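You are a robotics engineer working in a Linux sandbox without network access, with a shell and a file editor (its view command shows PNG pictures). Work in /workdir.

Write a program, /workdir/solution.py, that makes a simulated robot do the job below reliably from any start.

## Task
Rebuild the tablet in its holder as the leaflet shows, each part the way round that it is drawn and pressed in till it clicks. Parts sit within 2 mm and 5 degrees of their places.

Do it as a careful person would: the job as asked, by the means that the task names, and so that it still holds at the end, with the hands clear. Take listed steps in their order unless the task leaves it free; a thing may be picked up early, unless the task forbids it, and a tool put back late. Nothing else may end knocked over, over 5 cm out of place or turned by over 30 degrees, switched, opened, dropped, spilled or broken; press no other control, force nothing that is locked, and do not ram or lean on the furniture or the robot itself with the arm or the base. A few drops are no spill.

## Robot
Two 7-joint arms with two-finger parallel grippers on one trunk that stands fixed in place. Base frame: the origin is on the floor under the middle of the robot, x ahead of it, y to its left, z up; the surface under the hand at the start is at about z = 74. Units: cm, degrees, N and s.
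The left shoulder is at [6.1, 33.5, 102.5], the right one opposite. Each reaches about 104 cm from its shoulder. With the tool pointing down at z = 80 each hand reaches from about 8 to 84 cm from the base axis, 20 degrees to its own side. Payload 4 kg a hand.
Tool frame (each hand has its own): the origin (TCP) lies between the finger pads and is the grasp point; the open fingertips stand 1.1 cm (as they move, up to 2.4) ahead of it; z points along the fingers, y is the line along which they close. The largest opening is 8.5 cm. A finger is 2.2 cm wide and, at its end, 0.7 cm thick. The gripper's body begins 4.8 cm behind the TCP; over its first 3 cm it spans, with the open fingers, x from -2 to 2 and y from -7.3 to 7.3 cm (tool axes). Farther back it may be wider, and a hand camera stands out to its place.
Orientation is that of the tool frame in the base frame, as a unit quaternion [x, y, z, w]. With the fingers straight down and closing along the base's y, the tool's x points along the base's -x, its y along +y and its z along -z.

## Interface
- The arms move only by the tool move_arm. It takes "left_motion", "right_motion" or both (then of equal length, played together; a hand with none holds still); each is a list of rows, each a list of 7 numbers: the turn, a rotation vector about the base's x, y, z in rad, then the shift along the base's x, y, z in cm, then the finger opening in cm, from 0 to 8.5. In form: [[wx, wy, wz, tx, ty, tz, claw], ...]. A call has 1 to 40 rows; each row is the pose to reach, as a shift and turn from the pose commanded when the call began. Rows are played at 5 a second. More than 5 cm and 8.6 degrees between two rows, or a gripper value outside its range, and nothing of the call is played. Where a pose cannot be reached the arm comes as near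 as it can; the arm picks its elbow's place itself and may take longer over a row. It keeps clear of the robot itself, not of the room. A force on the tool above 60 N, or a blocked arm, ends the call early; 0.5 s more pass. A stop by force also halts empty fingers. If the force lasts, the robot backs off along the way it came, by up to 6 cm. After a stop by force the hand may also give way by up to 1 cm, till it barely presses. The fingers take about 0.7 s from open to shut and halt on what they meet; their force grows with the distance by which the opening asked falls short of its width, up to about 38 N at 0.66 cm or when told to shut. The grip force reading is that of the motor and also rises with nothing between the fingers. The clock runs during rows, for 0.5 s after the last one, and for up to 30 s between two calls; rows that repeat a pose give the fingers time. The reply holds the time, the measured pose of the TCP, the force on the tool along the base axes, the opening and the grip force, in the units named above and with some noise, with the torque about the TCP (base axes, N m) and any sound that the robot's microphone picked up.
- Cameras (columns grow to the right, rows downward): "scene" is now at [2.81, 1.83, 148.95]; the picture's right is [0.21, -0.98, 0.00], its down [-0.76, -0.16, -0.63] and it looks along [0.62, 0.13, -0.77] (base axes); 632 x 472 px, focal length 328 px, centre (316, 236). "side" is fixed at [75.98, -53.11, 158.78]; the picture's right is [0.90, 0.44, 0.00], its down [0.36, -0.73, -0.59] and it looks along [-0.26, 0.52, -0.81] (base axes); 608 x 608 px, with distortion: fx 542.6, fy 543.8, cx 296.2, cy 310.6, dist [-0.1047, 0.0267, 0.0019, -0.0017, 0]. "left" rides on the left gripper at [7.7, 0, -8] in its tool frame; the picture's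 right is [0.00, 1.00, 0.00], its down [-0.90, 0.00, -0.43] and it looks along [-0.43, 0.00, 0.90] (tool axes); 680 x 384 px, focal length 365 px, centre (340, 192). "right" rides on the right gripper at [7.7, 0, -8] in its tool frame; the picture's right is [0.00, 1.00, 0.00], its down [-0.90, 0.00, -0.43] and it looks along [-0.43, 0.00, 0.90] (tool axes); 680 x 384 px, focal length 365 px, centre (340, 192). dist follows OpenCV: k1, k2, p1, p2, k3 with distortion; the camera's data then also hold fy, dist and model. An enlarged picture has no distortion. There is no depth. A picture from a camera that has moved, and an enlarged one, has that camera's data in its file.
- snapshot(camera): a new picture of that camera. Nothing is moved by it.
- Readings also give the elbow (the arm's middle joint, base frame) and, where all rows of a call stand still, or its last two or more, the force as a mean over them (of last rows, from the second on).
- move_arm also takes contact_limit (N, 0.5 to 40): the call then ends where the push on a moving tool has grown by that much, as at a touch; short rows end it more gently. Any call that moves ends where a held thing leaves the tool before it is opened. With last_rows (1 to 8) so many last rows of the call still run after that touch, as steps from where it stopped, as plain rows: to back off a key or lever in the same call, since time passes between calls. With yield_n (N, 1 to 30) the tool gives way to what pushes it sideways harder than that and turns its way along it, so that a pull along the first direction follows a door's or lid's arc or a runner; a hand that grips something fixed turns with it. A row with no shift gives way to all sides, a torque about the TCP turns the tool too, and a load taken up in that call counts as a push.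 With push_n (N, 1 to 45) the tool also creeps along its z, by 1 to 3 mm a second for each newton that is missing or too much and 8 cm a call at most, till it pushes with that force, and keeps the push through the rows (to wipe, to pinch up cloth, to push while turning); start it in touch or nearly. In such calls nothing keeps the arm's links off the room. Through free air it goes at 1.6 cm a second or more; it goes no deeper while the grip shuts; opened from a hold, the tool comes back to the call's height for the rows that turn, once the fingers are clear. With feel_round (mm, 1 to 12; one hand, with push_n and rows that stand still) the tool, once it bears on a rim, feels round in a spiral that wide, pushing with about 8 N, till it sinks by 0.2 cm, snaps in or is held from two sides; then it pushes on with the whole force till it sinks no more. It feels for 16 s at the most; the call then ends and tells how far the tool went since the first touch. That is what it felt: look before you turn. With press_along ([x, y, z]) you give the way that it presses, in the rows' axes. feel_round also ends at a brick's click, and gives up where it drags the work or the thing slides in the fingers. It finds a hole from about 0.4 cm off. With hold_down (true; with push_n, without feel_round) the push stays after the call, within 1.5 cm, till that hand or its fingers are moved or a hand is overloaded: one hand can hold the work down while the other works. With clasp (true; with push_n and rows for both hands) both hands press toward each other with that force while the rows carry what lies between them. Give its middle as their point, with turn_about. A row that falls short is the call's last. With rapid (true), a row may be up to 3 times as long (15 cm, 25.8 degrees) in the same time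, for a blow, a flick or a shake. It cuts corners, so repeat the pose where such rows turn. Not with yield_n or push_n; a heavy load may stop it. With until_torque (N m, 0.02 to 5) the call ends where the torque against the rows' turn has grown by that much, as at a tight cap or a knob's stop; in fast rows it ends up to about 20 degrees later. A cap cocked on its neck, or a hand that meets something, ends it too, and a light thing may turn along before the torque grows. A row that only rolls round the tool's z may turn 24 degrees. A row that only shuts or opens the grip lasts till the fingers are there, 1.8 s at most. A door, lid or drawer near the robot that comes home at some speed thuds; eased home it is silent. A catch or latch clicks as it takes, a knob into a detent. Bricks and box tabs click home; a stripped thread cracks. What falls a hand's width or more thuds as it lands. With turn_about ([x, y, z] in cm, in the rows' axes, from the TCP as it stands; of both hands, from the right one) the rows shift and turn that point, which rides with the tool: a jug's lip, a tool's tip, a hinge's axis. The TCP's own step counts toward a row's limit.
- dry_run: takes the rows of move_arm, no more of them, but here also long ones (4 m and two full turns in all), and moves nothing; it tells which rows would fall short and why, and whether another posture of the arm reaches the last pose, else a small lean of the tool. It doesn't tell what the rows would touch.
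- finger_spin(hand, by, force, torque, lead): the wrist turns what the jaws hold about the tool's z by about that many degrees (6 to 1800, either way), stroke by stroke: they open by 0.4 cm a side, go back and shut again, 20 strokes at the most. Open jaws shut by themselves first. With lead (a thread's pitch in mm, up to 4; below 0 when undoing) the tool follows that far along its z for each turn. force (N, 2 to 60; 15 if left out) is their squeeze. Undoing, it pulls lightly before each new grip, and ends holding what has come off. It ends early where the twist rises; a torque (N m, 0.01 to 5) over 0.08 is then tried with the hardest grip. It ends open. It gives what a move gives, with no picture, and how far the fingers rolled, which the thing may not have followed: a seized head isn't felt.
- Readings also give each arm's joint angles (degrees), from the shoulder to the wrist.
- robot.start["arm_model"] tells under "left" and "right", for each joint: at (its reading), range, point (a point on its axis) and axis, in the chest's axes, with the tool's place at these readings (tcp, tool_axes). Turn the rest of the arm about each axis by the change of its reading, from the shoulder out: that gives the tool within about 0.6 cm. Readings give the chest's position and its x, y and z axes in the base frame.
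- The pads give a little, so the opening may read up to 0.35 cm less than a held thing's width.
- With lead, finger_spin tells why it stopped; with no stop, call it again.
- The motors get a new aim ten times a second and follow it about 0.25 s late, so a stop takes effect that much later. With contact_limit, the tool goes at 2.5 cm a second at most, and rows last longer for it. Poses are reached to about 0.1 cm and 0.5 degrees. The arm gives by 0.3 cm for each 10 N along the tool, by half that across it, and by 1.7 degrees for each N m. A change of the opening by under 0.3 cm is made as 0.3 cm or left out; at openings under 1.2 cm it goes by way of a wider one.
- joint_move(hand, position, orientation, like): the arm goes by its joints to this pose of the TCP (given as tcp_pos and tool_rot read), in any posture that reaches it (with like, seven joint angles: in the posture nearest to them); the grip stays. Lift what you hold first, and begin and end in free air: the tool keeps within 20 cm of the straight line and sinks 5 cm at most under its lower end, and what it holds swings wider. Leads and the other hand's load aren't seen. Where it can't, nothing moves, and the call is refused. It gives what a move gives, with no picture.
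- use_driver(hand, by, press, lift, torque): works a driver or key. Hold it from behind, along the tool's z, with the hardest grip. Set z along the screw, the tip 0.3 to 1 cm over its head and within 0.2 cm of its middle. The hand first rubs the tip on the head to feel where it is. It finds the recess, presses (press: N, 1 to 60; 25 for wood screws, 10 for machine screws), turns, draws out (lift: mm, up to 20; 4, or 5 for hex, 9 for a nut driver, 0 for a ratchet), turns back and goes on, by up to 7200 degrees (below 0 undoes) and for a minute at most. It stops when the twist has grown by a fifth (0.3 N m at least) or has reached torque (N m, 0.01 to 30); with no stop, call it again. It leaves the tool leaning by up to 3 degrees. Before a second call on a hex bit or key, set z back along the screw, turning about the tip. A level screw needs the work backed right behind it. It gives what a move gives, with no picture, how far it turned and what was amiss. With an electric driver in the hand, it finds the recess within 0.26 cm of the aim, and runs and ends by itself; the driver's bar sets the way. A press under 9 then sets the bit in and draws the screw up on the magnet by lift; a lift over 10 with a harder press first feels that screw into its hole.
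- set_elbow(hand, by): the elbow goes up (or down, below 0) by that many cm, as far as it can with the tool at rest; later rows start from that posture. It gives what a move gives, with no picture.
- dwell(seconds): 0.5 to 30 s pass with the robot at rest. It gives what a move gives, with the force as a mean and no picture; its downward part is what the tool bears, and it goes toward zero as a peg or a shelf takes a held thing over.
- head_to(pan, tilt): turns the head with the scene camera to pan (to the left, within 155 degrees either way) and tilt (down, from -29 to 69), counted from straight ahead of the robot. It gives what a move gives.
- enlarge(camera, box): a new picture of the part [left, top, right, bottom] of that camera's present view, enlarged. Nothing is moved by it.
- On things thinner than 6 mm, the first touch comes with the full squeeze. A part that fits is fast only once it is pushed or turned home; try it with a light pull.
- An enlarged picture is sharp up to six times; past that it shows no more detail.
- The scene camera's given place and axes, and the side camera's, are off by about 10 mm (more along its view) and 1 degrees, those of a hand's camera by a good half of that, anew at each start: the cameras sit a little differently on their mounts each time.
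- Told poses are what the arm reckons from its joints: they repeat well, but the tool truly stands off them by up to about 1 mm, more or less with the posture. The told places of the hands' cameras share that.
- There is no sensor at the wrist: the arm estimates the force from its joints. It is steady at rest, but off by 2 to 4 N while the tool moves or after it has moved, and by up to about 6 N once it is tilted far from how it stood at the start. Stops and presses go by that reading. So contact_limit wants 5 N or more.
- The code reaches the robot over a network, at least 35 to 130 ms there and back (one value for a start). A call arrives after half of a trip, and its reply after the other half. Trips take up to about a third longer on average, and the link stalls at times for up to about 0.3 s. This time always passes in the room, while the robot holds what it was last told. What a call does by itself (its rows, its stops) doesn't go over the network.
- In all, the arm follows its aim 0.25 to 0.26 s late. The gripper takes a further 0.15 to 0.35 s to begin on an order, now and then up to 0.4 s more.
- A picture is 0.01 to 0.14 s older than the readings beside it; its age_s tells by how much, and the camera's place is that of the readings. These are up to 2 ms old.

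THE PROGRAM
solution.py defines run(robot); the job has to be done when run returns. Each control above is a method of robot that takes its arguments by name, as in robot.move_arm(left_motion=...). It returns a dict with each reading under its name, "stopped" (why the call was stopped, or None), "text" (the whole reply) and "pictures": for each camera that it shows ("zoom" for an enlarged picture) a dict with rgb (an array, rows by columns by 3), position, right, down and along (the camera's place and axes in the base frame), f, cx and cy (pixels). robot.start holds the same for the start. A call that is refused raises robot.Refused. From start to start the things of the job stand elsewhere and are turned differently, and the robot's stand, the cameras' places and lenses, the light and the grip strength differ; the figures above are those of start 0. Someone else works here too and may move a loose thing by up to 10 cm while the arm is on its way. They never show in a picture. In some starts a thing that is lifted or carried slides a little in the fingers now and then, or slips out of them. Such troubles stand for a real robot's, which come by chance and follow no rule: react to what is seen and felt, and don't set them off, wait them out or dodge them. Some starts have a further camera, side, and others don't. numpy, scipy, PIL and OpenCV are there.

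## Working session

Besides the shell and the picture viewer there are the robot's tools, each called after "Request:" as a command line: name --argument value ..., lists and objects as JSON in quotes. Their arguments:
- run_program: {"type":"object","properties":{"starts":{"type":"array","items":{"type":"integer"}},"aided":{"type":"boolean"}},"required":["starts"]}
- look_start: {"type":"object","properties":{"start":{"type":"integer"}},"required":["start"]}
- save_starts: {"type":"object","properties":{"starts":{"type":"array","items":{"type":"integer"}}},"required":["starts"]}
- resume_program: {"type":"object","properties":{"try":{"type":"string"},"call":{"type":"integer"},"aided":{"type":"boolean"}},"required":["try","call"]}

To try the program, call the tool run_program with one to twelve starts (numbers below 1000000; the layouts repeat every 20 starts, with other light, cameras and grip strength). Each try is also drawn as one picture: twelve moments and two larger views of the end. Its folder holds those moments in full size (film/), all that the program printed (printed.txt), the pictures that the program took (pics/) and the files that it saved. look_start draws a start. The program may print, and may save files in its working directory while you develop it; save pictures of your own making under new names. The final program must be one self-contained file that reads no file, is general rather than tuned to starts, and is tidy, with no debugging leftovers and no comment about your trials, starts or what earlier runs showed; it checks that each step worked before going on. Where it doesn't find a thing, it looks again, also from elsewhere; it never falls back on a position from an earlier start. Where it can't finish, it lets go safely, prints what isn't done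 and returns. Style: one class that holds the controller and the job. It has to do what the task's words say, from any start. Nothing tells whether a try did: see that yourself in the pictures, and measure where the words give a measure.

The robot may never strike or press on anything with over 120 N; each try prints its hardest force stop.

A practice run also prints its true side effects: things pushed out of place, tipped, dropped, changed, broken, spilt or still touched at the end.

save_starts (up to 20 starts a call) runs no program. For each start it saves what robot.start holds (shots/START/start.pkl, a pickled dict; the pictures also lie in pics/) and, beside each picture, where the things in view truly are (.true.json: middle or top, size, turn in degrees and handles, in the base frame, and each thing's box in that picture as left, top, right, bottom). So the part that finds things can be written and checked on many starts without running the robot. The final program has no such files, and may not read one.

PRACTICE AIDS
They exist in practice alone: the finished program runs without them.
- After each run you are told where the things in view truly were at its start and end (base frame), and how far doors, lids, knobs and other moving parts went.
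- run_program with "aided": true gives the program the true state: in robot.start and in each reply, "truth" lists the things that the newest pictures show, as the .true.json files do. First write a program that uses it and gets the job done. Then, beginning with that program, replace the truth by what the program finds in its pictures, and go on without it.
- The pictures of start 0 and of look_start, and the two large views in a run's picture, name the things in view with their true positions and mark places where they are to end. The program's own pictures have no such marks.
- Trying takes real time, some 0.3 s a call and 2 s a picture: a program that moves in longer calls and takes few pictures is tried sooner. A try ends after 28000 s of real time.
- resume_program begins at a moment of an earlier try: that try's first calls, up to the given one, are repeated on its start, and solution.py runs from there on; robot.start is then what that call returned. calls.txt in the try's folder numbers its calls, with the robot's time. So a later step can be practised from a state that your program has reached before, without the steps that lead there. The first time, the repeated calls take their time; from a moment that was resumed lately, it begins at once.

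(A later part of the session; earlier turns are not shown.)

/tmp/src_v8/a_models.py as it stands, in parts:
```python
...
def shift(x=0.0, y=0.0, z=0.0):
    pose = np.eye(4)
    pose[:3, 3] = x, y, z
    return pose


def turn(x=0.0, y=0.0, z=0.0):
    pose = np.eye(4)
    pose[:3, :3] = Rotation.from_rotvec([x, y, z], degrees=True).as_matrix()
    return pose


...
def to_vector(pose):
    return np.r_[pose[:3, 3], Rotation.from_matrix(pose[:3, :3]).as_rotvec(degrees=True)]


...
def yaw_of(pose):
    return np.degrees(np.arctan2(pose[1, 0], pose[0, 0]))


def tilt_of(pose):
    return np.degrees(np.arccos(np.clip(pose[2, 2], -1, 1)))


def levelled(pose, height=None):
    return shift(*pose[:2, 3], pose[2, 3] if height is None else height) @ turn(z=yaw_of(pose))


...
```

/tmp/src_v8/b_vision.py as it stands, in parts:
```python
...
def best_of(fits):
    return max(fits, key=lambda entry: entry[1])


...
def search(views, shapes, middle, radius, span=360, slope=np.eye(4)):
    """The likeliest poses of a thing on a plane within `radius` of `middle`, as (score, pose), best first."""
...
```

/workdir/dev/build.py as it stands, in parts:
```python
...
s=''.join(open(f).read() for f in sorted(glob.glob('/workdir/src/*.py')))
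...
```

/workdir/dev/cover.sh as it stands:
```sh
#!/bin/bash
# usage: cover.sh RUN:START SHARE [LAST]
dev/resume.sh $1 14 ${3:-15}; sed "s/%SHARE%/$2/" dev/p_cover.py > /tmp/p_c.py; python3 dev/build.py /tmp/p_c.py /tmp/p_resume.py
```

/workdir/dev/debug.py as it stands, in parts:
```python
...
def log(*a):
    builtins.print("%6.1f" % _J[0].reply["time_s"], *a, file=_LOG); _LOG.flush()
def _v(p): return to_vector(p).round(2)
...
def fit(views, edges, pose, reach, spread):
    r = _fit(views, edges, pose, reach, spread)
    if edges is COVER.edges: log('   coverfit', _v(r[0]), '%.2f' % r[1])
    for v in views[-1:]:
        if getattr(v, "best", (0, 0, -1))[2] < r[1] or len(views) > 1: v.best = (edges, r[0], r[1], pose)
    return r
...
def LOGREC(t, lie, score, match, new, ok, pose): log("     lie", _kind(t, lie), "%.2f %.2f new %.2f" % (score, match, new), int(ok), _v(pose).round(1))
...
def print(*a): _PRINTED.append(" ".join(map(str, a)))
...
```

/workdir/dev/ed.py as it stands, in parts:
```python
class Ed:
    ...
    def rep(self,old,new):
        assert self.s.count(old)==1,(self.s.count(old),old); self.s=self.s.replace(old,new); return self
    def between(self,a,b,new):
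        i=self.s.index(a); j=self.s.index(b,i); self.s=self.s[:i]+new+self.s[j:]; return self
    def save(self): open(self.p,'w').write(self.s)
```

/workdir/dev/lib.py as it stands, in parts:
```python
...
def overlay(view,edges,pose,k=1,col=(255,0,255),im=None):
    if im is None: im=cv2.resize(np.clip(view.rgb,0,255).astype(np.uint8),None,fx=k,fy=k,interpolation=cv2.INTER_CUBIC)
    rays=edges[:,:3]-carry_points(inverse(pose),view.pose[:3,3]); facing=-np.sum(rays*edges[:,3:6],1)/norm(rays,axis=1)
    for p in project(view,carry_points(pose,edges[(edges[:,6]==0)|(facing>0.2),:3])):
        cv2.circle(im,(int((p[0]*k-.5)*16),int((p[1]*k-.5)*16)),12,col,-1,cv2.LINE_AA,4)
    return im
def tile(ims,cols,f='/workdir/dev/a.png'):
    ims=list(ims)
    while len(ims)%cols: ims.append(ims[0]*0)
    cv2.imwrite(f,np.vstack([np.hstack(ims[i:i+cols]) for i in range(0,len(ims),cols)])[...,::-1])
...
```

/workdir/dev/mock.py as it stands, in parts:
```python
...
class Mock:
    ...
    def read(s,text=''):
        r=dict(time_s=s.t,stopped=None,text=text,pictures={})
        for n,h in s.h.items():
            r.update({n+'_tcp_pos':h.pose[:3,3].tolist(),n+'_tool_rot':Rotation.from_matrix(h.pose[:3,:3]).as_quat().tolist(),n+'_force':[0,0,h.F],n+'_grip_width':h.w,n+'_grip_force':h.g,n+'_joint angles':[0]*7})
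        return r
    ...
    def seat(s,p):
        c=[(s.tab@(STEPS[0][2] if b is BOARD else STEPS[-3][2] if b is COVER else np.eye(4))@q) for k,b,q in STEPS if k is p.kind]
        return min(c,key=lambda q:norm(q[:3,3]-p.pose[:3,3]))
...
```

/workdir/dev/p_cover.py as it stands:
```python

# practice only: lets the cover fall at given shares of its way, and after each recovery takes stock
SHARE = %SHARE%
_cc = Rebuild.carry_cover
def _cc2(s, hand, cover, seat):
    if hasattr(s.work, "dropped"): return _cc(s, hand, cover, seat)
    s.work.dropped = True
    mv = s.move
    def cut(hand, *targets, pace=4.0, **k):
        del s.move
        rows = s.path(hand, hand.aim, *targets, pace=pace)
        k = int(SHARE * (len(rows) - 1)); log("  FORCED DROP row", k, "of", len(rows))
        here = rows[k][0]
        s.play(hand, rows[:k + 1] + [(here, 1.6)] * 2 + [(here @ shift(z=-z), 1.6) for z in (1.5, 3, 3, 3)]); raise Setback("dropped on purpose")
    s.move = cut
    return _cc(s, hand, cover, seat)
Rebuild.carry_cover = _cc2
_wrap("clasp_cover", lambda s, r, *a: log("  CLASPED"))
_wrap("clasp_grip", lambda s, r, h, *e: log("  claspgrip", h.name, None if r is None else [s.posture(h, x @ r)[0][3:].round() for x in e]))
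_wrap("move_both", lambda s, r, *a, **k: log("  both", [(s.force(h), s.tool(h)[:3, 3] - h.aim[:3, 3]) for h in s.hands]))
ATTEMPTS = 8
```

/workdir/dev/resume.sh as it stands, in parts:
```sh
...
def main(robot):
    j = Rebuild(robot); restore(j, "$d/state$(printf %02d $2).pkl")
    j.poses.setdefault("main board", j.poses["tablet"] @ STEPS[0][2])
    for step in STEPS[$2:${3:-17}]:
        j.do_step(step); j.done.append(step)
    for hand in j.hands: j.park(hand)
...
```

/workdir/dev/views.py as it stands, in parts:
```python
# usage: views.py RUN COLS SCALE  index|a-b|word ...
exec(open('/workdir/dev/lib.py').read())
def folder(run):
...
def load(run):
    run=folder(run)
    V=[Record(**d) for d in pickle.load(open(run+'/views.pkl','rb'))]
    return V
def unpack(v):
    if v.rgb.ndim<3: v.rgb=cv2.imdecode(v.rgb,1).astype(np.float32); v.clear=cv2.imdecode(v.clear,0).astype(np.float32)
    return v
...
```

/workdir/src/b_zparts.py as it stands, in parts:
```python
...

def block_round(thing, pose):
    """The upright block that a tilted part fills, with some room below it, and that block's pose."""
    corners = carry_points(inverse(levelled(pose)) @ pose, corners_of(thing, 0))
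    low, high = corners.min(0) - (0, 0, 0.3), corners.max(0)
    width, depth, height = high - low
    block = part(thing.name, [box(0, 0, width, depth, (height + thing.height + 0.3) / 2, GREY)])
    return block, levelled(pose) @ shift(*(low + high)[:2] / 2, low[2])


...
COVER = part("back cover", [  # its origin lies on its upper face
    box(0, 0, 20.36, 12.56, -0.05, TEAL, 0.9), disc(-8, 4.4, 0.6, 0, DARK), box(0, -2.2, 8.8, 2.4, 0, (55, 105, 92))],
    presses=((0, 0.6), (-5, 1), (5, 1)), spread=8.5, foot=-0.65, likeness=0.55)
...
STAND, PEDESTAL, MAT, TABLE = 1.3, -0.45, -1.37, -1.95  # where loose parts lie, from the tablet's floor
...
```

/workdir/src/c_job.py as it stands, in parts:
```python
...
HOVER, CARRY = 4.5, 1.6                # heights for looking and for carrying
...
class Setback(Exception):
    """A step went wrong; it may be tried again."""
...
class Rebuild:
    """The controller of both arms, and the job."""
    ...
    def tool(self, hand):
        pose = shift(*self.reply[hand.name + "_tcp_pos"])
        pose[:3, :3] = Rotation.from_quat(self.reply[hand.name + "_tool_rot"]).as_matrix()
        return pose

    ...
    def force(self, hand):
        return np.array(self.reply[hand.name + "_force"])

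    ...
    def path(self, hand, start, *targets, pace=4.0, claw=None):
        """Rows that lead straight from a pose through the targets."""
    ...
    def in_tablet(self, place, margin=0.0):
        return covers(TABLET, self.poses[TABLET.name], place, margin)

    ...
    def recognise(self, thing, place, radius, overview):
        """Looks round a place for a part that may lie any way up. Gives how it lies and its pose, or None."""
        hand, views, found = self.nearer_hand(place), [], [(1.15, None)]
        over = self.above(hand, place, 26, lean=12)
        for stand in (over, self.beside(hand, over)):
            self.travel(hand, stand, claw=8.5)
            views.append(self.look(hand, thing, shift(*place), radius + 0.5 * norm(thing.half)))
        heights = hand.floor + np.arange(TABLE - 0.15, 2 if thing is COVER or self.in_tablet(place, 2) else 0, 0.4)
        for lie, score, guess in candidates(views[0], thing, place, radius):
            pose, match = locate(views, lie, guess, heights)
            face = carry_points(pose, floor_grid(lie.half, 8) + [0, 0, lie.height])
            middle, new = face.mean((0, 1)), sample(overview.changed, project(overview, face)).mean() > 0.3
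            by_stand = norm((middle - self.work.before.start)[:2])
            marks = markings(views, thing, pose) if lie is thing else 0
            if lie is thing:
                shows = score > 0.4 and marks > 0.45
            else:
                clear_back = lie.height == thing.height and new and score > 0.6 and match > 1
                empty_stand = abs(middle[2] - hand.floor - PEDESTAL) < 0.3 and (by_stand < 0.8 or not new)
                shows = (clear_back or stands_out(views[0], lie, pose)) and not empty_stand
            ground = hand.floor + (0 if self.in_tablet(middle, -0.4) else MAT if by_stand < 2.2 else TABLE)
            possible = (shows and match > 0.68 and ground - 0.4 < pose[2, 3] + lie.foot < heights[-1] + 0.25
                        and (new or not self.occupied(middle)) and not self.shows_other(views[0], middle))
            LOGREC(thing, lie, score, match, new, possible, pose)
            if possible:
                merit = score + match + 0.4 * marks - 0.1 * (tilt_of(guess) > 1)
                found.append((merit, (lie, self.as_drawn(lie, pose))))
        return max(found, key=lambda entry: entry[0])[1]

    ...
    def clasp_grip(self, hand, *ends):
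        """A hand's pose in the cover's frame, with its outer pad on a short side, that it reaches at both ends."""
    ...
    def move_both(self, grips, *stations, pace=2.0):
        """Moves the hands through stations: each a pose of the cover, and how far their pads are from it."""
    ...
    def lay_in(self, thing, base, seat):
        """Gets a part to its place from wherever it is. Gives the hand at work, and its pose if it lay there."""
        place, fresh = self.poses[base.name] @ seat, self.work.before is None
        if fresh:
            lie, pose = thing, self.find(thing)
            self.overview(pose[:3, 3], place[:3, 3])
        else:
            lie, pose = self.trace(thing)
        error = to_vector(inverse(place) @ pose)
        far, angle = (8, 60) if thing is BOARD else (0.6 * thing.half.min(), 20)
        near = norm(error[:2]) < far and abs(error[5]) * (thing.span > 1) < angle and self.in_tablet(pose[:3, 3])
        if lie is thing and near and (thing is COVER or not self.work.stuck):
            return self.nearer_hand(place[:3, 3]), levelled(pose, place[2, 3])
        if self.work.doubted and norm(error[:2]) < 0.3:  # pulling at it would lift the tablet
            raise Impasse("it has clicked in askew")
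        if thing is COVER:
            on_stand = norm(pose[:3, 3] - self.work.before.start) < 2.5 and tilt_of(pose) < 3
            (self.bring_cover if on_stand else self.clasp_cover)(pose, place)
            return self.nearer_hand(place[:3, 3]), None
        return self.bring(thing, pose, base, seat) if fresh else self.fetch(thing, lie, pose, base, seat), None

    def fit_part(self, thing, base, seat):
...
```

View /workdir/runs/045_start62/film.png

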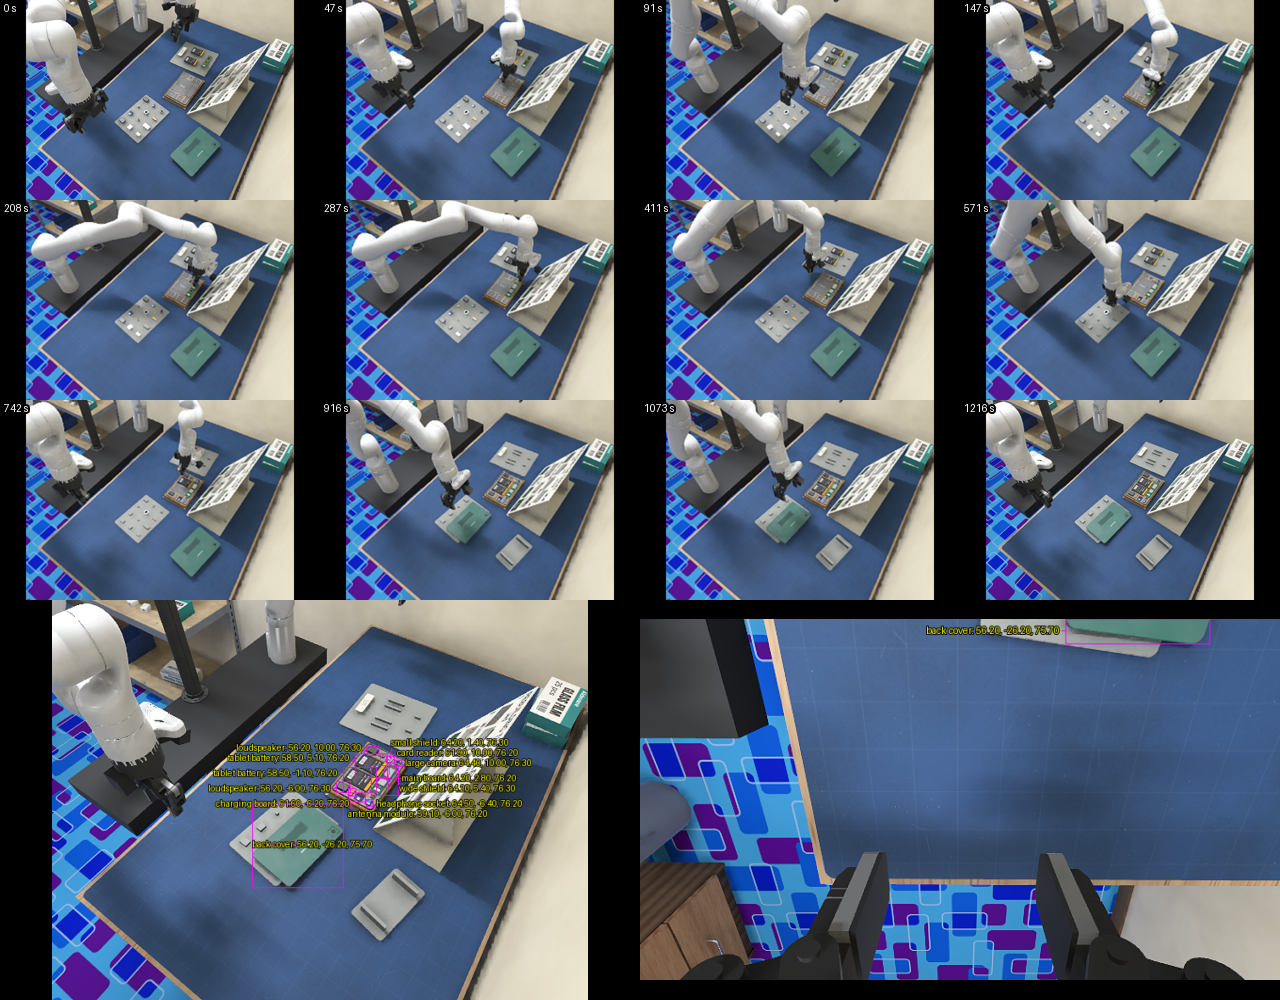

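```bash
cd /workdir && cat dev/lib.py | head -50; cat dev/views.py; cat > /tmp/e2.py <<'EOF'
import sys; sys.path.insert(0,'/workdir/dev')
from ed import Ed
e=Ed('/workdir/src/b_zparts.py')
e.rep('''    if thing is COVER:
        lies, slopes = [thing], []
''','')
e.rep('''def block_round(thing, pose):''','''def locate_cover(views, place, radius):
    """The pose and match of the back cover round a place, where it may lean on anything."""
    levels = [search(views[:1], COVER.shapes, place + (0, 0, rise), radius)[0] for rise in (0, 1.5, 3)]
    guess = max(levels, key=lambda entry: entry[0])[1]
    return best_of(fit(views, COVER.edges, guess @ turn(u, v) @ turn(z=yaw), 1.5, [2, 2, 2, 10, 10, 5])
                   for u in (-8, 0, 8) for v in (-6, 0, 6) for yaw in (0, 180))


def block_round(thing, pose):''')
e.save()
e=Ed('/workdir/src/c_job.py')
e.rep('''        heights = hand.floor + np.arange(TABLE - 0.15, 2 if thing is COVER or self.in_tablet(place, 2) else 0, 0.4)
''','''        if thing is COVER:
            pose, match = locate_cover(views, place, radius)
            LOGREC(thing, thing, 0, match, 0, 0, pose)
            return (thing, pose) if match > thing.likeness else None
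        heights = hand.floor + np.arange(TABLE - 0.15, 2 if self.in_tablet(place, 2) else 0, 0.4)
''')
e.save()
EOF
python3 /tmp/e2.py
```

```text
import pickle, json, glob, time, sys, os
src=''.join(open(f).read() for f in sorted(glob.glob('/workdir/src/[ab]_*.py')))
exec(compile(src,'src','exec'))
np.set_printoptions(precision=3,suppress=True,linewidth=200)
def mkview(p,c=np.zeros(6),hide=True):
    R=np.array([p['right'],p['down'],p['along']],float).T; u,_,vt=np.linalg.svd(R)
    T=np.eye(4); T[:3,:3]=u@vt; T[:3,3]=p['position']; T=T@from_vector(np.r_[c[:3],np.degrees(c[3:])])
    clear=np.zeros(p['rgb'].shape[:2],np.float32); clear[3:-3,3:-3]=1
    if hide and p['f']<370: clear[240:,:245]=0; clear[240:,435:]=0
    return Record(rgb=p['rgb'].astype(np.float32),pose=T,f=p['f'],centre=np.array([p['cx'],p['cy']]),clear=clear)
def overlay(view,edges,pose,k=1,col=(255,0,255),im=None):
    if im is None: im=cv2.resize(np.clip(view.rgb,0,255).astype(np.uint8),None,fx=k,fy=k,interpolation=cv2.INTER_CUBIC)
    rays=edges[:,:3]-carry_points(inverse(pose),view.pose[:3,3]); facing=-np.sum(rays*edges[:,3:6],1)/norm(rays,axis=1)
    for p in project(view,carry_points(pose,edges[(edges[:,6]==0)|(facing>0.2),:3])):
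        cv2.circle(im,(int((p[0]*k-.5)*16),int((p[1]*k-.5)*16)),12,col,-1,cv2.LINE_AA,4)
    return im
def tile(ims,cols,f='/workdir/dev/a.png'):
    ims=list(ims)
    while len(ims)%cols: ims.append(ims[0]*0)
    cv2.imwrite(f,np.vstack([np.hstack(ims[i:i+cols]) for i in range(0,len(ims),cols)])[...,::-1])
cL=np.load('/workdir/dev/cam0_left.npy'); cR=np.load('/workdir/dev/cam0_right.npy')
# usage: views.py RUN COLS SCALE  index|a-b|word ...
exec(open('/workdir/dev/lib.py').read())
def folder(run):
    if run=='-': return sorted(glob.glob('/workdir/runs/*'))[-1]
    n,_,st=run.partition(':')
    return glob.glob('/workdir/runs/%03d_*%s'%(int(n),'start'+st if st else ''))[0]
def load(run):
    run=folder(run)
    V=[Record(**d) for d in pickle.load(open(run+'/views.pkl','rb'))]
    return V
def unpack(v):
    if v.rgb.ndim<3: v.rgb=cv2.imdecode(v.rgb,1).astype(np.float32); v.clear=cv2.imdecode(v.clear,0).astype(np.float32)
    return v
if __name__=='__main__':
    V=load(sys.argv[1]); cols=int(sys.argv[2]); k=float(sys.argv[3]); sel=[]
    for a in sys.argv[4:]:
        if a.isdigit(): sel.append(V[int(a)])
        elif a[0].isdigit(): i,j=map(int,a.split('-')); sel+=V[i:j+1]
        else: sel+=[v for v in V if all(w in v.tag for w in a.split('+'))]
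    ims=[]
    for v in sel:
        unpack(v); im=cv2.resize(v.rgb.astype(np.uint8),None,fx=k,fy=k,interpolation=cv2.INTER_AREA if k<1 else cv2.INTER_CUBIC)
        cs,_=cv2.findContours(cv2.resize(v.clear,im.shape[1::-1]).astype(np.uint8),cv2.RETR_LIST,cv2.CHAIN_APPROX_SIMPLE); cv2.drawContours(im,cs,-1,(0,160,0),1)
        if hasattr(v,'best'): overlay(v,v.best[0],v.best[1],k,im=im)
        cv2.putText(im,v.tag+(' %.2f'%v.best[2] if hasattr(v,'best') else ''),(3,14),0,0.45,(255,255,0),1); ims.append(im)
    tile(ims,cols)
```

```bash
cd /workdir && cat > /tmp/t_cov.py <<'EOF'
import sys
__name__='x'; exec(open('/workdir/dev/views.py').read())
V=load(sys.argv[1]); R=[v for v in V if 'recognise' in v.tag and 'cover' in v.tag]
ims=[]
for a,b in list(zip(R[::2],R[1::2]))[int(sys.argv[2]):int(sys.argv[3])]:
    unpack(a);unpack(b); ray=a.pose[:3,:3]@np.r_[(np.array([340,192])-a.centre)/a.f,1]
    t=[t for t in a.truth if t['name']=='back cover']
    place=a.pose[:3,3]+ray*(74.42-a.pose[2,3])/ray[2]
    t0=time.time(); p,m=locate_cover([a,b],place,7.0)
    print(a.tag,place.round(1),to_vector(p).round(2),'tilt %.1f'%tilt_of(p),'%.2f'%m,[(x['centre'],x['yaw'],x['tilt']) for x in t],'%.1fs'%(time.time()-t0))
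    ims+=[overlay(v,COVER.edges,p) for v in (a,b)]
tile(ims[:4],2)
EOF
python3 /tmp/t_cov.py 45 0 4
```

```text
6 recognise r back cover [ 51.1 -26.6  74.4] [ 56.18 -26.21  76.05  -3.43   0.55 -94.64] tilt 3.1 1.00 [([56.2, -26.3, 75.7], -94.0, 3)] 4.2s
8 recognise r back cover [ 55.7 -26.7  74.4] [ 56.19 -26.19  76.03  -3.35   0.62 -94.65] tilt 3.0 1.00 [([56.2, -26.3, 75.7], -94.0, 3)] 4.4s
10 recognise r back cover [ 75.2 -26.3  74.4] [  71.81  -22.18   75.77   -7.27   10.03 -101.92] tilt 10.8 0.46 [([56.2, -26.3, 75.7], -94.0, 3)] 4.7s
15 recognise r back cover [ 50.9 -26.6  74.4] [ 56.19 -26.2   76.03  -3.56   0.58 -94.61] tilt 3.2 1.00 [([56.2, -26.3, 75.7], -94.0, 3)] 4.3s
```

```bash
cd /workdir && sed -i 's/return (thing, pose) if match > thing.likeness else None/return (thing, pose) if match > 0.7 else None/' src/c_job.py && cat >> dev/p_cover.py <<'EOF'
# ... and lets it fall again a few times from the clasp
AGAIN = [%AGAIN%]; _RNG = np.random.default_rng(int(SHARE * 1000))
_cl = Rebuild.clasp_cover
def _cl2(s, cover, seat):
    if AGAIN[0] <= 0: return _cl(s, cover, seat)
    start = s.work.before.start
    for _ in range(200):
        a = _RNG.uniform(0, 2)
        corner = np.array([seat[0, 3] + 1, start[1], 0])
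        at = start + (corner - start) * a if a < 1 else corner + (seat[:3, 3] - corner) * (a - 1)
        goal = shift(at[0] + _RNG.uniform(-1.5, 2), at[1] + _RNG.uniform(-2, 2), 77.7) @ turn(z=yaw_of(seat) + _RNG.uniform(-20, 20) * min(1, 2.4 - a))
        if all(s.clasp_grip(h, cover, goal) is not None for h in s.hands): break
    log("  NEXT DROP", _v(goal))
    _cl(s, cover, goal); AGAIN[0] -= 1
    raise Setback("dropped again on purpose")
Rebuild.clasp_cover = _cl2
ATTEMPTS = 8 + 2 * AGAIN[0]
EOF
sed -i 's|sed "s/%SHARE%/$2/"|sed "s/%SHARE%/$2/; s/%AGAIN%/${4:-0}/"|' dev/cover.sh; cat > dev/cv.sh <<'EOF'
#!/bin/bash
d=$(ls -d /workdir/runs/$(printf %03d $1)_*); grep "FORCED\|NEXT\|RECOG\|!!\|CLASPED\|both\|DRAG\|CHECK\|PRESS\|GAVE\|STEP\|None\|text:" $d/log.txt | sed 's/array//g; s/  */ /g' | cut -c1-${2:-190}
EOF
chmod +x dev/cv.sh; dev/cover.sh 39:62 0.4 17 5
```

```text
 793.9 STEP 14 back cover call 600
039_start62
```

Request:
resume_program --try "039_start62" --call 600 --aided true

```text
start 62: the program ran to its end; ended at 1606 s after 397 calls; force stops 0; side effects: none; picture: runs/046_start62/film.png
truly, at the start (base frame, cm): main board middle [60.8, 27.7, 75.7], turned -87.0 degrees; large camera middle [58.1, -18.1, 75.8], turned -100.0 degrees; small camera middle [51.1, -28.5, 75.8], turned -100.0 degrees; card reader middle [56.0, -34.8, 75.7], turned -4.0 degrees; vibration motor middle [46.3, -22.2, 75.7], turned -96.0 degrees; headphone socket middle [52.6, -17.4, 75.8], turned -95.0 degrees; charging board middle [45.6, -27.8, 75.7], turned -96.0 degrees; antenna module middle [57.4, -23.7, 75.7], turned -8.0 degrees; loudspeaker middle [47.0, -16.7, 75.8], turned -96.0 degrees; loudspeaker middle [44.9, -33.3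, 75.8], turned -94.0 degrees; tablet battery middle [52.0, 32.1, 75.7], turned -86.0 degrees; tablet battery middle [52.4, 22.5, 75.7], turned -86.0 degrees; wide shield middle [56.7, -29.2, 75.7], turned -7.0 degrees; small shield middle [50.4, -34.1, 75.7], turned -100.0 degrees; back cover middle [82.1, -26.7, 77.0], turned -102.0 degrees; camera window middle [51.9, -23.0, 75.7], turned -100.0 degrees
truly, at the end (base frame, cm): main board middle [64.2, 2.9, 76.2], turned -90.0 degrees; large camera middle [64.4, 10.1, 76.3], turned -90.0 degrees; small camera middle [64.5, -3.9, 76.2], turned -91.0 degrees; card reader middle [61.9, 10.1, 76.2], turned -90.0 degrees; vibration motor middle [59.5, 10.1, 76.2], turned -99.0 degrees; headphone socket middle [64.5, -6.3, 76.2], turned -89.0 degrees; charging board middle [61.6, -6.1, 76.2], turned -89.0 degrees; antenna module middle [59.1, -5.9, 76.2], turned -90.0 degrees; loudspeaker middle [56.2, -5.9, 76.3], turned -90.0 degrees; loudspeaker middle [56.2, 10.1, 76.3], turned -91.0 degrees; tablet battery middle [58.5, -1.0, 76.2], turned -90.0 degrees; tablet battery middle [58.5, 5.2, 76.2], turned -90.0 degrees; wide shield middle [64.2, 5.5, 76.3], turned -90.0 degrees; small shield middle [64.2, 1.5, 76.3], turned -90.0 degrees; back cover middle [56.8, -20.1, 75.5], turned -102.0 degrees; camera window middle [52.2, -20.6, 74.8], turned -99.0 degrees
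57 lines; ['GAVE UP back cover', "CRASH KeyError('back cover')", "CRASH KeyError('back cover')", "CRASH KeyError('back cover')", "CRASH KeyError('back cover')", "CRASH KeyError('back cover')", "CRASH KeyError('back cover')", "CRASH KeyError('back cover')", "CRASH KeyError('back cover')", "CRASH KeyError('back cover')", "CRASH KeyError('back cover')", "CRASH KeyError('back cover')", "CRASH KeyError('back cover')", "CRASH KeyError('back cover')", "CRASH KeyError('back cover')", "CRASH KeyError('back cover')", "CRASH KeyError('back cover')", "CRASH KeyError('back cover')", "CRASH KeyError('back cover')", 'GAVE UP white plate', "CRASH KeyError('back cover')"] ["CRASH KeyError('back cover')"]
```

```bash
cd /workdir && dev/cv.sh 46 | head -90
```

```text
 795.6 STEP 14 back cover call 3
 831.1 FORCED DROP row 11 of 30
 835.7 !! fit_part dropped on purpose
 858.0 RECOGNISE [ 56.46 -27.15 74.42] ('UP', ([ 56.37, -26.49, 76.05, -1.15, 0.68, -98.18])) truth [([56.3, -26.6, 75.7], -98.0, 1)]
 858.0 NEXT DROP [ 74.39 -24.76 77.7 -0. -0. -94.76]
 883.1 ['move_both'] l err [ 0.1 0.22 -0.07] F [ 0.1 3.3 -1.1] w 5.04 1.6 q [ 44 56 -4 73 16 25 -54]
 883.1 both [(([ 0.1, 3.3, -1.1]), ([ 0.1 , 0.22, -0.07])), (([-1.3, -3.3, 0.5]), ([ 0.02, -0.21, 0.05]))]
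 883.1 !! fit_part the clasp missed it
 906.6 RECOGNISE [ 56.06 -27.13 74.42] ('UP', ([ 56.61, -26.04, 76.16, -6.59, 3.33, -99.48])) truth [([56.5, -26.1, 75.8], -99.0, 6)]
 906.6 NEXT DROP [ 67.11 -26.96 77.7 -0. -0. -95.61]
 932.5 ['move_both'] l err [ 0.11 0.22 -0.04] F [-1. 2.8 -3.5] w 5.09 1.6 q [ 34 62 -15 58 7 44 -37]
 932.5 both [(([-1. , 2.8, -3.5]), ([ 0.11, 0.22, -0.04])), (([-1.6, -3.6, 0.4]), ([-0.01, -0.16, -0. ]))]
 932.5 !! fit_part the clasp missed it
 956.1 RECOGNISE [ 56.11 -25.69 74.42] ('UP', ([ 56.66, -25.5 , 76.1 , -6.53, 3.15, -100.46])) truth [([56.6, -25.6, 75.8], -100.0, 6)]
 956.1 NEXT DROP [ 60.93 -7.74 77.7 -0. -0. -103.04]
 972.9 DRAG [ 56.66 -25.5 76.1 ] 0
 972.9 !! fit_part it had to be drawn clear
 988.5 RECOGNISE [ 56.34 -25.64 74.42] ('UP', ([ 56.91, -25.28, 76.1 , -6.78, 3.12, -102.4 ])) truth [([56.9, -25.4, 75.8], -102.0, 7)]
 988.5 NEXT DROP [ 79.5 -28.28 77.7 -0. -0. -96.75]
1014.5 ['move_both'] l err [ 0.06 0.27 -0.07] F [ 0. 4.9 -1.6] w 4.99 1.8 q [ 31 55 -13 86 -10 4 -23]
1014.5 both [(([ 0. , 4.9, -1.6]), ([ 0.06, 0.27, -0.07])), (([-1.9, -2.5, 0.3]), ([ 0.01, -0.18, -0.01]))]
1014.5 !! fit_part the clasp missed it
1041.0 RECOGNISE [ 56.46 -24.86 74.42] ('UP', ([ 57.01, -24.82, 76.05, -6.72, 3.1 , -102.68])) truth [([57.0, -24.9, 75.8], -102.0, 7)]
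1041.0 NEXT DROP [ 59.03 -0.83 77.7 0. 0. -82.35]
1066.4 ['move_both'] l err [ 0.18 0.19 -0.07] F [ 0.7 4. -0.9] w 5.04 1.9 q [ 32 73 -19 33 3 70 -26]
1066.4 both [(([ 0.7, 4. , -0.9]), ([ 0.18, 0.19, -0.07])), (([-2.4, -4.2, 1.6]), ([ 0.01, -0.21, 0. ]))]
1066.4 !! fit_part the clasp missed it
1089.7 RECOGNISE [ 56.59 -24.27 74.42] ('UP', ([ 57.11, -24.26, 76.06, -6.59, 3.11, -101.79])) truth [([57.1, -24.3, 75.7], -102.0, 6)]
1089.7 claspgrip left None
1089.7 NEXT DROP [ 65.68 -26.06 77.7 0. 0. -83.24]
1106.0 DRAG [ 57.11 -24.26 76.06] 1
1106.0 !! fit_part it had to be drawn clear
1121.8 RECOGNISE [ 56.36 -22.78 74.42] ('UP', ([ 56.95, -22.61, 76. , -6.28, 2.49, -104.55])) truth [([56.9, -22.7, 75.7], -104.0, 6)]
1121.8 NEXT DROP [ 61.49 -16.28 77.7 0. 0. -72.76]
1147.7 ['move_both'] l err [0.09 0.21 0.01] F [-0.7 1.6 -1.1] w 5.09 0.9 q [ 30 74 -20 32 2 74 -22]
1147.7 both [(([-0.7, 1.6, -1.1]), ([0.09, 0.21, 0.01])), (([-0.8, -4.1, 1.7]), ([-0. , -0.23, 0.01]))]
1147.7 !! fit_part the clasp missed it
1171.3 RECOGNISE [ 56.54 -22.27 74.42] ('UP', ([ 56.96, -22.1 , 75.9 , -3.67, 0.27, -102.29])) truth [([56.9, -22.2, 75.6], -102.0, 3)]
1171.3 NEXT DROP [ 62.12 -7.37 77.7 0. 0. -88.65]
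1197.2 ['move_both'] l err [ 0.12 0.24 -0.03] F [ 0.3 2.3 -1.8] w 4.99 1.8 q [ 28 69 -20 44 4 65 -25]
1197.2 both [(([ 0.3, 2.3, -1.8]), ([ 0.12, 0.24, -0.03])), (([-0.8, -3.8, 0.9]), ([ 0.01, -0.17, -0.01]))]
1197.2 !! fit_part the clasp missed it
1220.4 RECOGNISE [ 56.77 -21.92 74.42] ('UP', ([ 56.99, -21.51, 75.8 , -1.65, -1.46, -101.79])) truth [([57.0, -21.6, 75.5], -102.0, 2)]
1220.4 NEXT DROP [ 61.91 -14.11 77.7 -0. -0. -100.61]
1230.7 !! play the right arm stopped: stopped in row 15 (right hand): the force on the tool changed by as much as was asked; the commanded pose now lies on the row's line, as far along as th
1236.6 DRAG [ 56.99 -21.51 75.8 ] 0
1236.6 !! fit_part it had to be drawn clear
1252.2 RECOGNISE [ 56.51 -21.56 74.42] ('UP', ([ 56.58, -21.14, 75.8 , -1.6 , -1.31, -101.65])) truth [([56.6, -21.2, 75.5], -102.0, 2)]
1252.2 NEXT DROP [ 60.37 -28.28 77.7 0. 0. -80.63]
1278.2 ['move_both'] l err [0.06 0.24 0.01] F [-1.2 2.5 -1.9] w 5.04 1.9 q [ 28 65 -19 52 3 58 -26]
1278.2 both [(([-1.2, 2.5, -1.9]), ([0.06, 0.24, 0.01])), (([-2.1, -3.3, 0.3]), ([-0.05, -0.23, 0.03]))]
1278.2 !! fit_part the clasp missed it
1301.2 RECOGNISE [ 56.58 -21.18 74.42] ('UP', ([ 56.75, -20.72, 75.79, -1.58, -1.53, -102.54])) truth [([56.7, -20.8, 75.5], -102.0, 2)]
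1301.2 NEXT DROP [ 76.64 -25.2 77.7 -0. -0. -108.87]
1326.7 ['move_both'] l err [ 0.1 0.26 -0.03] F [-0.9 3.3 -1.9] w 5.04 1.4 q [ 46 52 6 92 3 2 -40]
1326.7 both [(([-0.9, 3.3, -1.9]), ([ 0.1 , 0.26, -0.03])), (([-3.4, -1.8, 0.3]), ([-0.01, -0.19, 0.05]))]
1326.7 !! fit_part the clasp missed it
1350.0 RECOGNISE [ 56.54 -20.29 74.42] ('UP', ([ 56.79, -20.32, 75.77, -1.69, -1.51, -102.45])) truth [([56.8, -20.4, 75.5], -102.0, 2)]
1350.0 NEXT DROP [ 62.06 -19.67 77.7 -0. -0. -91.86]
1367.0 DRAG [ 56.79 -20.32 75.77] 1
1367.0 !! fit_part it had to be drawn clear
1382.4 RECOGNISE [ 56.47 -20.08 74.42] ('UP', ([ 56.8 , -20.02, 75.76, -1.65, -1.59, -102.36])) truth [([56.8, -20.1, 75.5], -102.0, 2)]
1382.4 NEXT DROP [ 77.04 -27.93 77.7 -0. -0. -105.91]
1398.1 !! play the left arm stopped: stopped in row 3 (left hand): the force on the tool changed by as much as was asked; the commanded pose now lies on the row's line, as far along as the t
1398.1 !! fit_part there is no room for the fingers
1416.8 RECOGNISE [ 56.66 -19.95 74.42] ('UP', ([ 56.8 , -20.02, 75.77, -1.54, -1.54, -102.33])) truth [([56.8, -20.1, 75.5], -102.0, 2)]
1416.8 NEXT DROP [ 70.48 -25.43 77.7 -0. -0. -108.6 ]
1433.1 !! play the left arm stopped: stopped in row 4 (left hand): the force on the tool changed by as much as was asked; the commanded pose now lies on the row's line, as far along as the t
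1433.1 !! fit_part there is no room for the fingers
1449.0 RECOGNISE [ 56.73 -20.31 74.42] ('UP', ([ 56.79, -20.01, 75.78, -1.61, -1.42, -102.37])) truth [([56.8, -20.1, 75.5], -102.0, 2)]
1449.0 NEXT DROP [ 60.97 -3.83 77.7 -0. -0. -99.44]
1459.4 !! play the right arm stopped: stopped in row 15 (right hand): the force on the tool changed by as much as was asked; the commanded pose now lies on the row's line, as far along as th
1465.3 DRAG [ 56.79 -20.01 75.78] 2
1465.3 !! fit_part it had to be drawn clear
1480.5 RECOGNISE [ 56.66 -20.33 74.42] ('UP', ([ 56.84, -20.02, 75.78, -1.53, -1.57, -102.44])) truth [([56.8, -20.1, 75.5], -102.0, 2)]
1480.5 NEXT DROP [ 64.64 -27. 77.7 0. 0. -86.21]
1497.0 !! play the left arm stopped: stopped in row 3 (left hand): the force on the tool changed by as much as was asked; the commanded pose now lies on the row's line, as far along as the t
1497.0 !! fit_part there is no room for the fingers
1512.5 RECOGNISE [ 56.77 -19.97 74.42] ('UP', ([ 56.85, -19.98, 75.77, -1.61, -1.42, -102.49])) truth [([56.8, -20.1, 75.5], -102.0, 2)]
1512.5 NEXT DROP [ 73.76 -26.06 77.7 0. 0. -84.12]
1528.8 !! play the left arm stopped: stopped in row 4 (left hand): the force on the tool changed by as much as was asked; the commanded pose now lies on the row's line, as far along as the t
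1528.8 !! fit_part there is no room for the fingers
1531.7 GAVE UP back cover
1531.7 STEP 15 white plate call 341
1531.7 !! CRASH Traceback (most recent call last):
1534.6 !! CRASH Traceback (most recent call last):
1537.4 !! CRASH Traceback (most recent call last):
1540.1 !! CRASH Traceback (most recent call last):
1542.8 !! CRASH Traceback (most recent call last):
1545.7 !! CRASH Traceback (most recent call last):
```

```bash
cd /workdir && cat > /tmp/e3.py <<'EOF'
import sys; sys.path.insert(0,'/workdir/dev')
from ed import Ed
e=Ed('/workdir/src/c_job.py')
e.between('        rest = self.force(self.hands[0]) - self.force(self.hands[1])','    # ------------------------------------------------------------ the job','''        self.move_both(grips, (cover, 0.8), (cover, -0.8))
        if min(hand.side * (hand.aim - self.tool(hand))[:3, 3] @ cover[:3, 0] for hand in self.hands) < 0.25:
            raise Setback("the clasp missed it")
        height = max(cover[2, 3], seat[2, 3]) + 2.5
        ends = cover, shift(z=1.5) @ cover, levelled(cover, height), levelled(seat, height), seat, seat
        self.move_both(grips, *[(end, -0.8) for end in ends])
        self.move_both(grips, (seat, -0.8), (seat, 0.8), (shift(z=HOVER) @ seat, 0.8))
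        for hand in self.hands:
            self.work.last_seen, hand.held = seat[:3, 3], None

''')
e.save()
EOF
python3 /tmp/e3.py; sed -i 's/        j.do_step(step); j.done.append(step)/        if not j.do_step(step): break\n        j.done.append(step)/' dev/resume.sh; dev/cover.sh 39:62 0.4 17 5
```

```text
 793.9 STEP 14 back cover call 600
039_start62
```

Request:
resume_program --try "039_start62" --call 600 --aided true

```text
start 62: the program ran to its end; ended at 2323 s after 797 calls; force stops 0; side effects: none; picture: runs/047_start62/film.png
truly, at the start (base frame, cm): main board middle [60.8, 27.7, 75.7], turned -87.0 degrees; large camera middle [58.1, -18.1, 75.8], turned -100.0 degrees; small camera middle [51.1, -28.5, 75.8], turned -100.0 degrees; card reader middle [56.0, -34.8, 75.7], turned -4.0 degrees; vibration motor middle [46.3, -22.2, 75.7], turned -96.0 degrees; headphone socket middle [52.6, -17.4, 75.8], turned -95.0 degrees; charging board middle [45.6, -27.8, 75.7], turned -96.0 degrees; antenna module middle [57.4, -23.7, 75.7], turned -8.0 degrees; loudspeaker middle [47.0, -16.7, 75.8], turned -96.0 degrees; loudspeaker middle [44.9, -33.3, 75.8], turned -94.0 degrees; tablet battery middle [52.0, 32.1, 75.7], turned -86.0 degrees; tablet battery middle [52.4, 22.5, 75.7], turned -86.0 degrees; wide shield middle [56.7, -29.2, 75.7], turned -7.0 degrees; small shield middle [50.4, -34.1, 75.7], turned -100.0 degrees; back cover middle [82.1, -26.7, 77.0], turned -102.0 degrees; camera window middle [51.9, -23.0, 75.7], turned -100.0 degrees
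truly, at the end (base frame, cm): main board middle [64.2, 2.9, 76.2], turned -90.0 degrees; large camera middle [64.4, 10.1, 76.3], turned -90.0 degrees; small camera middle [64.5, -3.9, 76.2], turned -91.0 degrees; card reader middle [61.9, 10.1, 76.2], turned -90.0 degrees; vibration motor middle [59.5, 10.1, 76.2], turned -99.0 degrees; headphone socket middle [64.5, -6.3, 76.2], turned -89.0 degrees; charging board middle [61.6, -6.1, 76.2], turned -89.0 degrees; antenna module middle [59.1, -5.9, 76.2], turned -90.0 degrees; loudspeaker middle [56.2, -5.9, 76.3], turned -90.0 degrees; loudspeaker middle [56.2, 10.1, 76.3], turned -91.0 degrees; tablet battery middle [58.5, -1.0, 76.2], turned -90.0 degrees; tablet battery middle [58.5, 5.2, 76.2], turned -90.0 degrees; wide shield middle [64.2, 5.5, 76.3], turned -90.0 degrees; small shield middle [64.2, 1.5, 76.3], turned -90.0 degrees; back cover middle [60.0, -1.0, 76.8], turned -90.0 degrees; camera window middle [51.9, -23.0, 75.7], turned -100.0 degrees
19 lines; ['GAVE UP back cover'] ['GAVE UP back cover']
```

```bash
cd /workdir && sed -i 's/| sed/| grep -v "move_both" | sed/' dev/cv.sh; dev/cv.sh 47 150 | head -80
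```

```text
 795.6 STEP 14 back cover call 3
 831.2 FORCED DROP row 11 of 30
 835.8 !! fit_part dropped on purpose
 858.4 RECOGNISE [ 56.19 -26.64 74.42] ('UP', ([ 56.06, -26.18, 76.05, -1.12, 0.79, -94.67])) truth [([56.0, -26.3, 75.7], -95.0, 1)]
 858.4 NEXT DROP [ 74.39 -24.77 77.7 -0. -0. -94.76]
 883.4 both [(([ 0.7, 9.1, -1.3]), ([ 0.28, 0.68, -0.17])), (([-1.9, -8.9, 1.7]), ([ 0.02, -0.6 , 0.06]))]
 888.4 both [(([-1.2, 7.7, 2.2]), ([0.19, 0.54, 0.12])), (([ 0. , -7.7, 0.5]), ([-0.02, -0.74, -0.01]))]
 891.7 both [(([-1. , 1.5, -1.9]), ([-0.05, 0.02, 0.01])), (([-1.8, -0.8, -0.4]), ([ 0.01, -0.01, 0.01]))]
 891.7 CLASPED
 891.7 !! fit_part dropped again on purpose
 918.4 RECOGNISE [ 74.39 -24.77 74.42] ('UP', ([ 74.42, -24.75, 76.33, 10.63, -13.38, -95.34])) truth [([74.4, -24.8, 76.0], -96.0, 15)]
 918.4 NEXT DROP [ 67.11 -26.97 77.7 -0. -0. -95.61]
 943.1 both [(([-0.2, 7.4, -1.7]), ([ 0.24, 0.65, -0.05])), (([-1.5, -7. , 3.3]), ([-0.03, -0.7 , 0.03]))]
 945.6 !! play the left arm stopped: out of reach
 945.6 text: ['left hand out of reach, approached as far as the arm can: row 8 (row 8: joint 4 at its end (1 is at the shoulder); short by 0.7 cm and 
 945.6 !! fit_part the left arm stopped: out of reach
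 949.0 !! play the left arm stopped: out of reach
 949.0 text: ['left hand out of reach, approached as far as the arm can: row 4 (row 4: joint 4 at its end (1 is at the shoulder); short by 1.3 cm and 
 952.0 !! play the left arm stopped: out of reach
 952.0 text: ['left hand out of reach, approached as far as the arm can: row 8 (row 8: joint 4 at its end (1 is at the shoulder); short by 1.3 cm and 
 955.0 !! play the left arm stopped: out of reach
 955.0 text: ['left hand out of reach, approached as far as the arm can: row 8 (row 8: joint 4 at its end (1 is at the shoulder); short by 1.3 cm and 
 980.6 RECOGNISE [ 74.56 -24.66 74.42] ('UP', ([ 74.41, -25.77, 76.34, 10.37, -13.08, -93.72])) truth [([74.4, -25.9, 76.1], -94.0, 15)]
 980.6 NEXT DROP [ 60.93 -7.74 77.7 -0. -0. -103.04]
1005.8 both [(([-0.6, 6.5, -2. ]), ([ 0.24, 0.67, -0.07])), (([-2.2, -6.8, 1.9]), ([-0.02, -0.63, -0.02]))]
1008.0 !! play the left arm stopped: out of reach
1008.0 text: ['left hand out of reach, approached as far as the arm can: row 6 (row 6: joint 4 at its end (1 is at the shoulder); short by 0.6 cm and 
1008.0 !! fit_part the left arm stopped: out of reach
1011.0 !! play the left arm stopped: out of reach
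1011.0 text: ['left hand out of reach, approached as far as the arm can: row 3 (row 3: joint 4 at its end (1 is at the shoulder); short by 1.3 cm and 
1013.9 !! play the left arm stopped: out of reach
1013.9 text: ['left hand out of reach, approached as far as the arm can: row 8 (row 8: joint 4 at its end (1 is at the shoulder); short by 1.3 cm and 
1016.8 !! play the left arm stopped: out of reach
1016.8 text: ['left hand out of reach, approached as far as the arm can: row 8 (row 8: joint 4 at its end (1 is at the shoulder); short by 1.3 cm and 
1041.1 RECOGNISE [ 74.56 -25.61 74.42] ('UP', ([ 74.96, -25.2 , 76.41, 10.04, -13.47, -93.59])) truth [([75.0, -25.3, 76.2], -94.0, 15)]
1041.1 NEXT DROP [ 79.5 -28.29 77.7 -0. -0. -96.75]
1065.5 both [(([ 0.5, 6.7, -2.1]), ([ 0.26, 0.66, -0.07])), (([-1.9, -7.5, 2.7]), ([-0.02, -0.61, 0.05]))]
1069.3 both [(([-1.3, 7.4, -1.2]), ([ 0.2 , 0.51, -0.06])), (([-1.6, -7.8, 0.1]), ([-0.08, -0.71, 0.09]))]
1072.4 both [(([-0.3, 0.5, -2.4]), ([-0.05, 0.05, -0.12])), (([-0.3, 1. , 0.7]), ([-0.03, -0. , -0.05]))]
1072.4 CLASPED
1072.4 !! fit_part dropped again on purpose
1100.0 RECOGNISE [ 79.5 -28.29 74.42] ('UP', ([ 79.41, -28.19, 77.41, 2.95, -4.31, -96.42])) truth [([79.4, -28.3, 77.1], -96.0, 4)]
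1100.0 NEXT DROP [ 59.03 -0.83 77.7 0. 0. -82.35]
1124.7 both [(([-0.3, 7. , -1.5]), ([ 0.31, 0.65, -0.07])), (([ 0. , -7.1, 1.5]), ([-0.02, -0.61, 0.03]))]
1131.4 both [(([-0.3, 4.9, -1.1]), ([ 0.02, 0.33, -0. ])), (([-1. , -5.6, -0.4]), ([ 0.06, -0.32, -0.05]))]
1134.7 both [(([-2.3, -0.3, -3.2]), ([ 0.03, -0.02, 0.04])), (([-1.2, -0.7, 0.2]), ([-0.01, -0.02, 0.03]))]
1134.7 CLASPED
1134.7 !! fit_part dropped again on purpose
1160.5 RECOGNISE [69.28 -4.58 74.42] ('UP', ([ 58.86, -1.03, 76.93, 2.39, -0.87, -83.06])) truth [([58.8, -1.1, 76.7], -83.0, 2)]
1177.0 CHECK [ 3.21 -1.27 -0.06 7.27] match 1.00 
1187.6 CHECK [ 0.26 -1.26 0.14 4.45] match 0.73 
1192.6 !! play the left arm stopped: stopped in row 15 (left hand): the force on the tool changed by as much as was asked; the commanded pose now lies
1198.5 CHECK [ 0.44 -0.4 0.19 2.57] match 0.75 
1207.7 CHECK [ 0.35 -0.16 0.15 1.48] match 0.75 
1217.5 CHECK [ 0.36 -0.09 0.14 1.53] match 0.75 
1228.5 CHECK [ 0.41 -0.11 0.17 1.73] match 0.76 
1238.0 !! play the left arm stopped: stopped in row 5 (left hand): the held thing left the tool; the commanded pose is now the measured one
1239.3 !! fit_part it does not go into its place
1253.7 RECOGNISE [70.32 -4.73 74.42] ('UP', ([ 60.14, -0.79, 76.99, 0.25, -0.19, -88.48])) truth [([60.1, -0.9, 76.8], -88.0, 0)]
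1270.6 CHECK [2.98 0.02 0.03 1.8 ] match 0.99 
1281.2 CHECK [ 0.39 -0.12 0.15 1.6 ] match 0.75 
1290.3 CHECK [ 0.46 -0.11 0.19 1.42] match 0.77 
1302.0 CHECK [ 0.43 -0.12 0.23 1.2 ] match 0.75 
1311.7 !! play the left arm stopped: stopped in row 5 (left hand): the held thing left the tool; the commanded pose is now the measured one
1314.0 CHECK [ 0.43 -0.11 0.19 1.02] match 0.77 
1324.6 !! play the left arm stopped: stopped in row 5 (left hand): the held thing left the tool; the commanded pose is now the measured one
1326.9 CHECK [ 0.41 -0.09 0.18 0.79] match 0.77 
1336.5 !! play the left arm stopped: stopped in row 5 (left hand): the held thing left the tool; the commanded pose is now the measured one
1337.7 !! fit_part it does not go into its place
1352.1 RECOGNISE [70.32 -4.65 74.42] ('UP', ([ 60.14, -0.83, 76.99, 0.28, 0.33, -89.66])) truth [([60.1, -1.0, 76.8], -90.0, 0)]
1369.6 CHECK [ 3.02 -0. 0.08 0.53] match 1.00 
1380.2 CHECK [ 0.42 -0.06 0.18 0.74] match 0.77 
1389.3 CHECK [ 0.44 -0.07 0.19 0.71] match 0.77 
1400.5 CHECK [ 0.43 -0.01 0.1 1. ] match 0.75 
1410.2 !! play the left arm stopped: stopped in row 5 (left hand): the held thing left the tool; the commanded pose is now the measured one
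1412.5 CHECK [ 0.45 -0.12 0.15 0.1 ] match 0.76 
1422.1 !! play the left arm stopped: stopped in row 5 (left hand): the held thing left the tool; the commanded pose is now the measured one
1424.6 CHECK [ 0.4 -0.21 0.14 -0.33] match 0.78 
1435.0 !! fit_part it does not go into its place
1449.8 RECOGNISE [70.15 -4.7 74.42] ('UP', ([ 60.02, -0.87, 76.98, 0.04, 0.16, -90.34])) truth [([60.0, -1.0, 76.8], -90.0, 0)]
```

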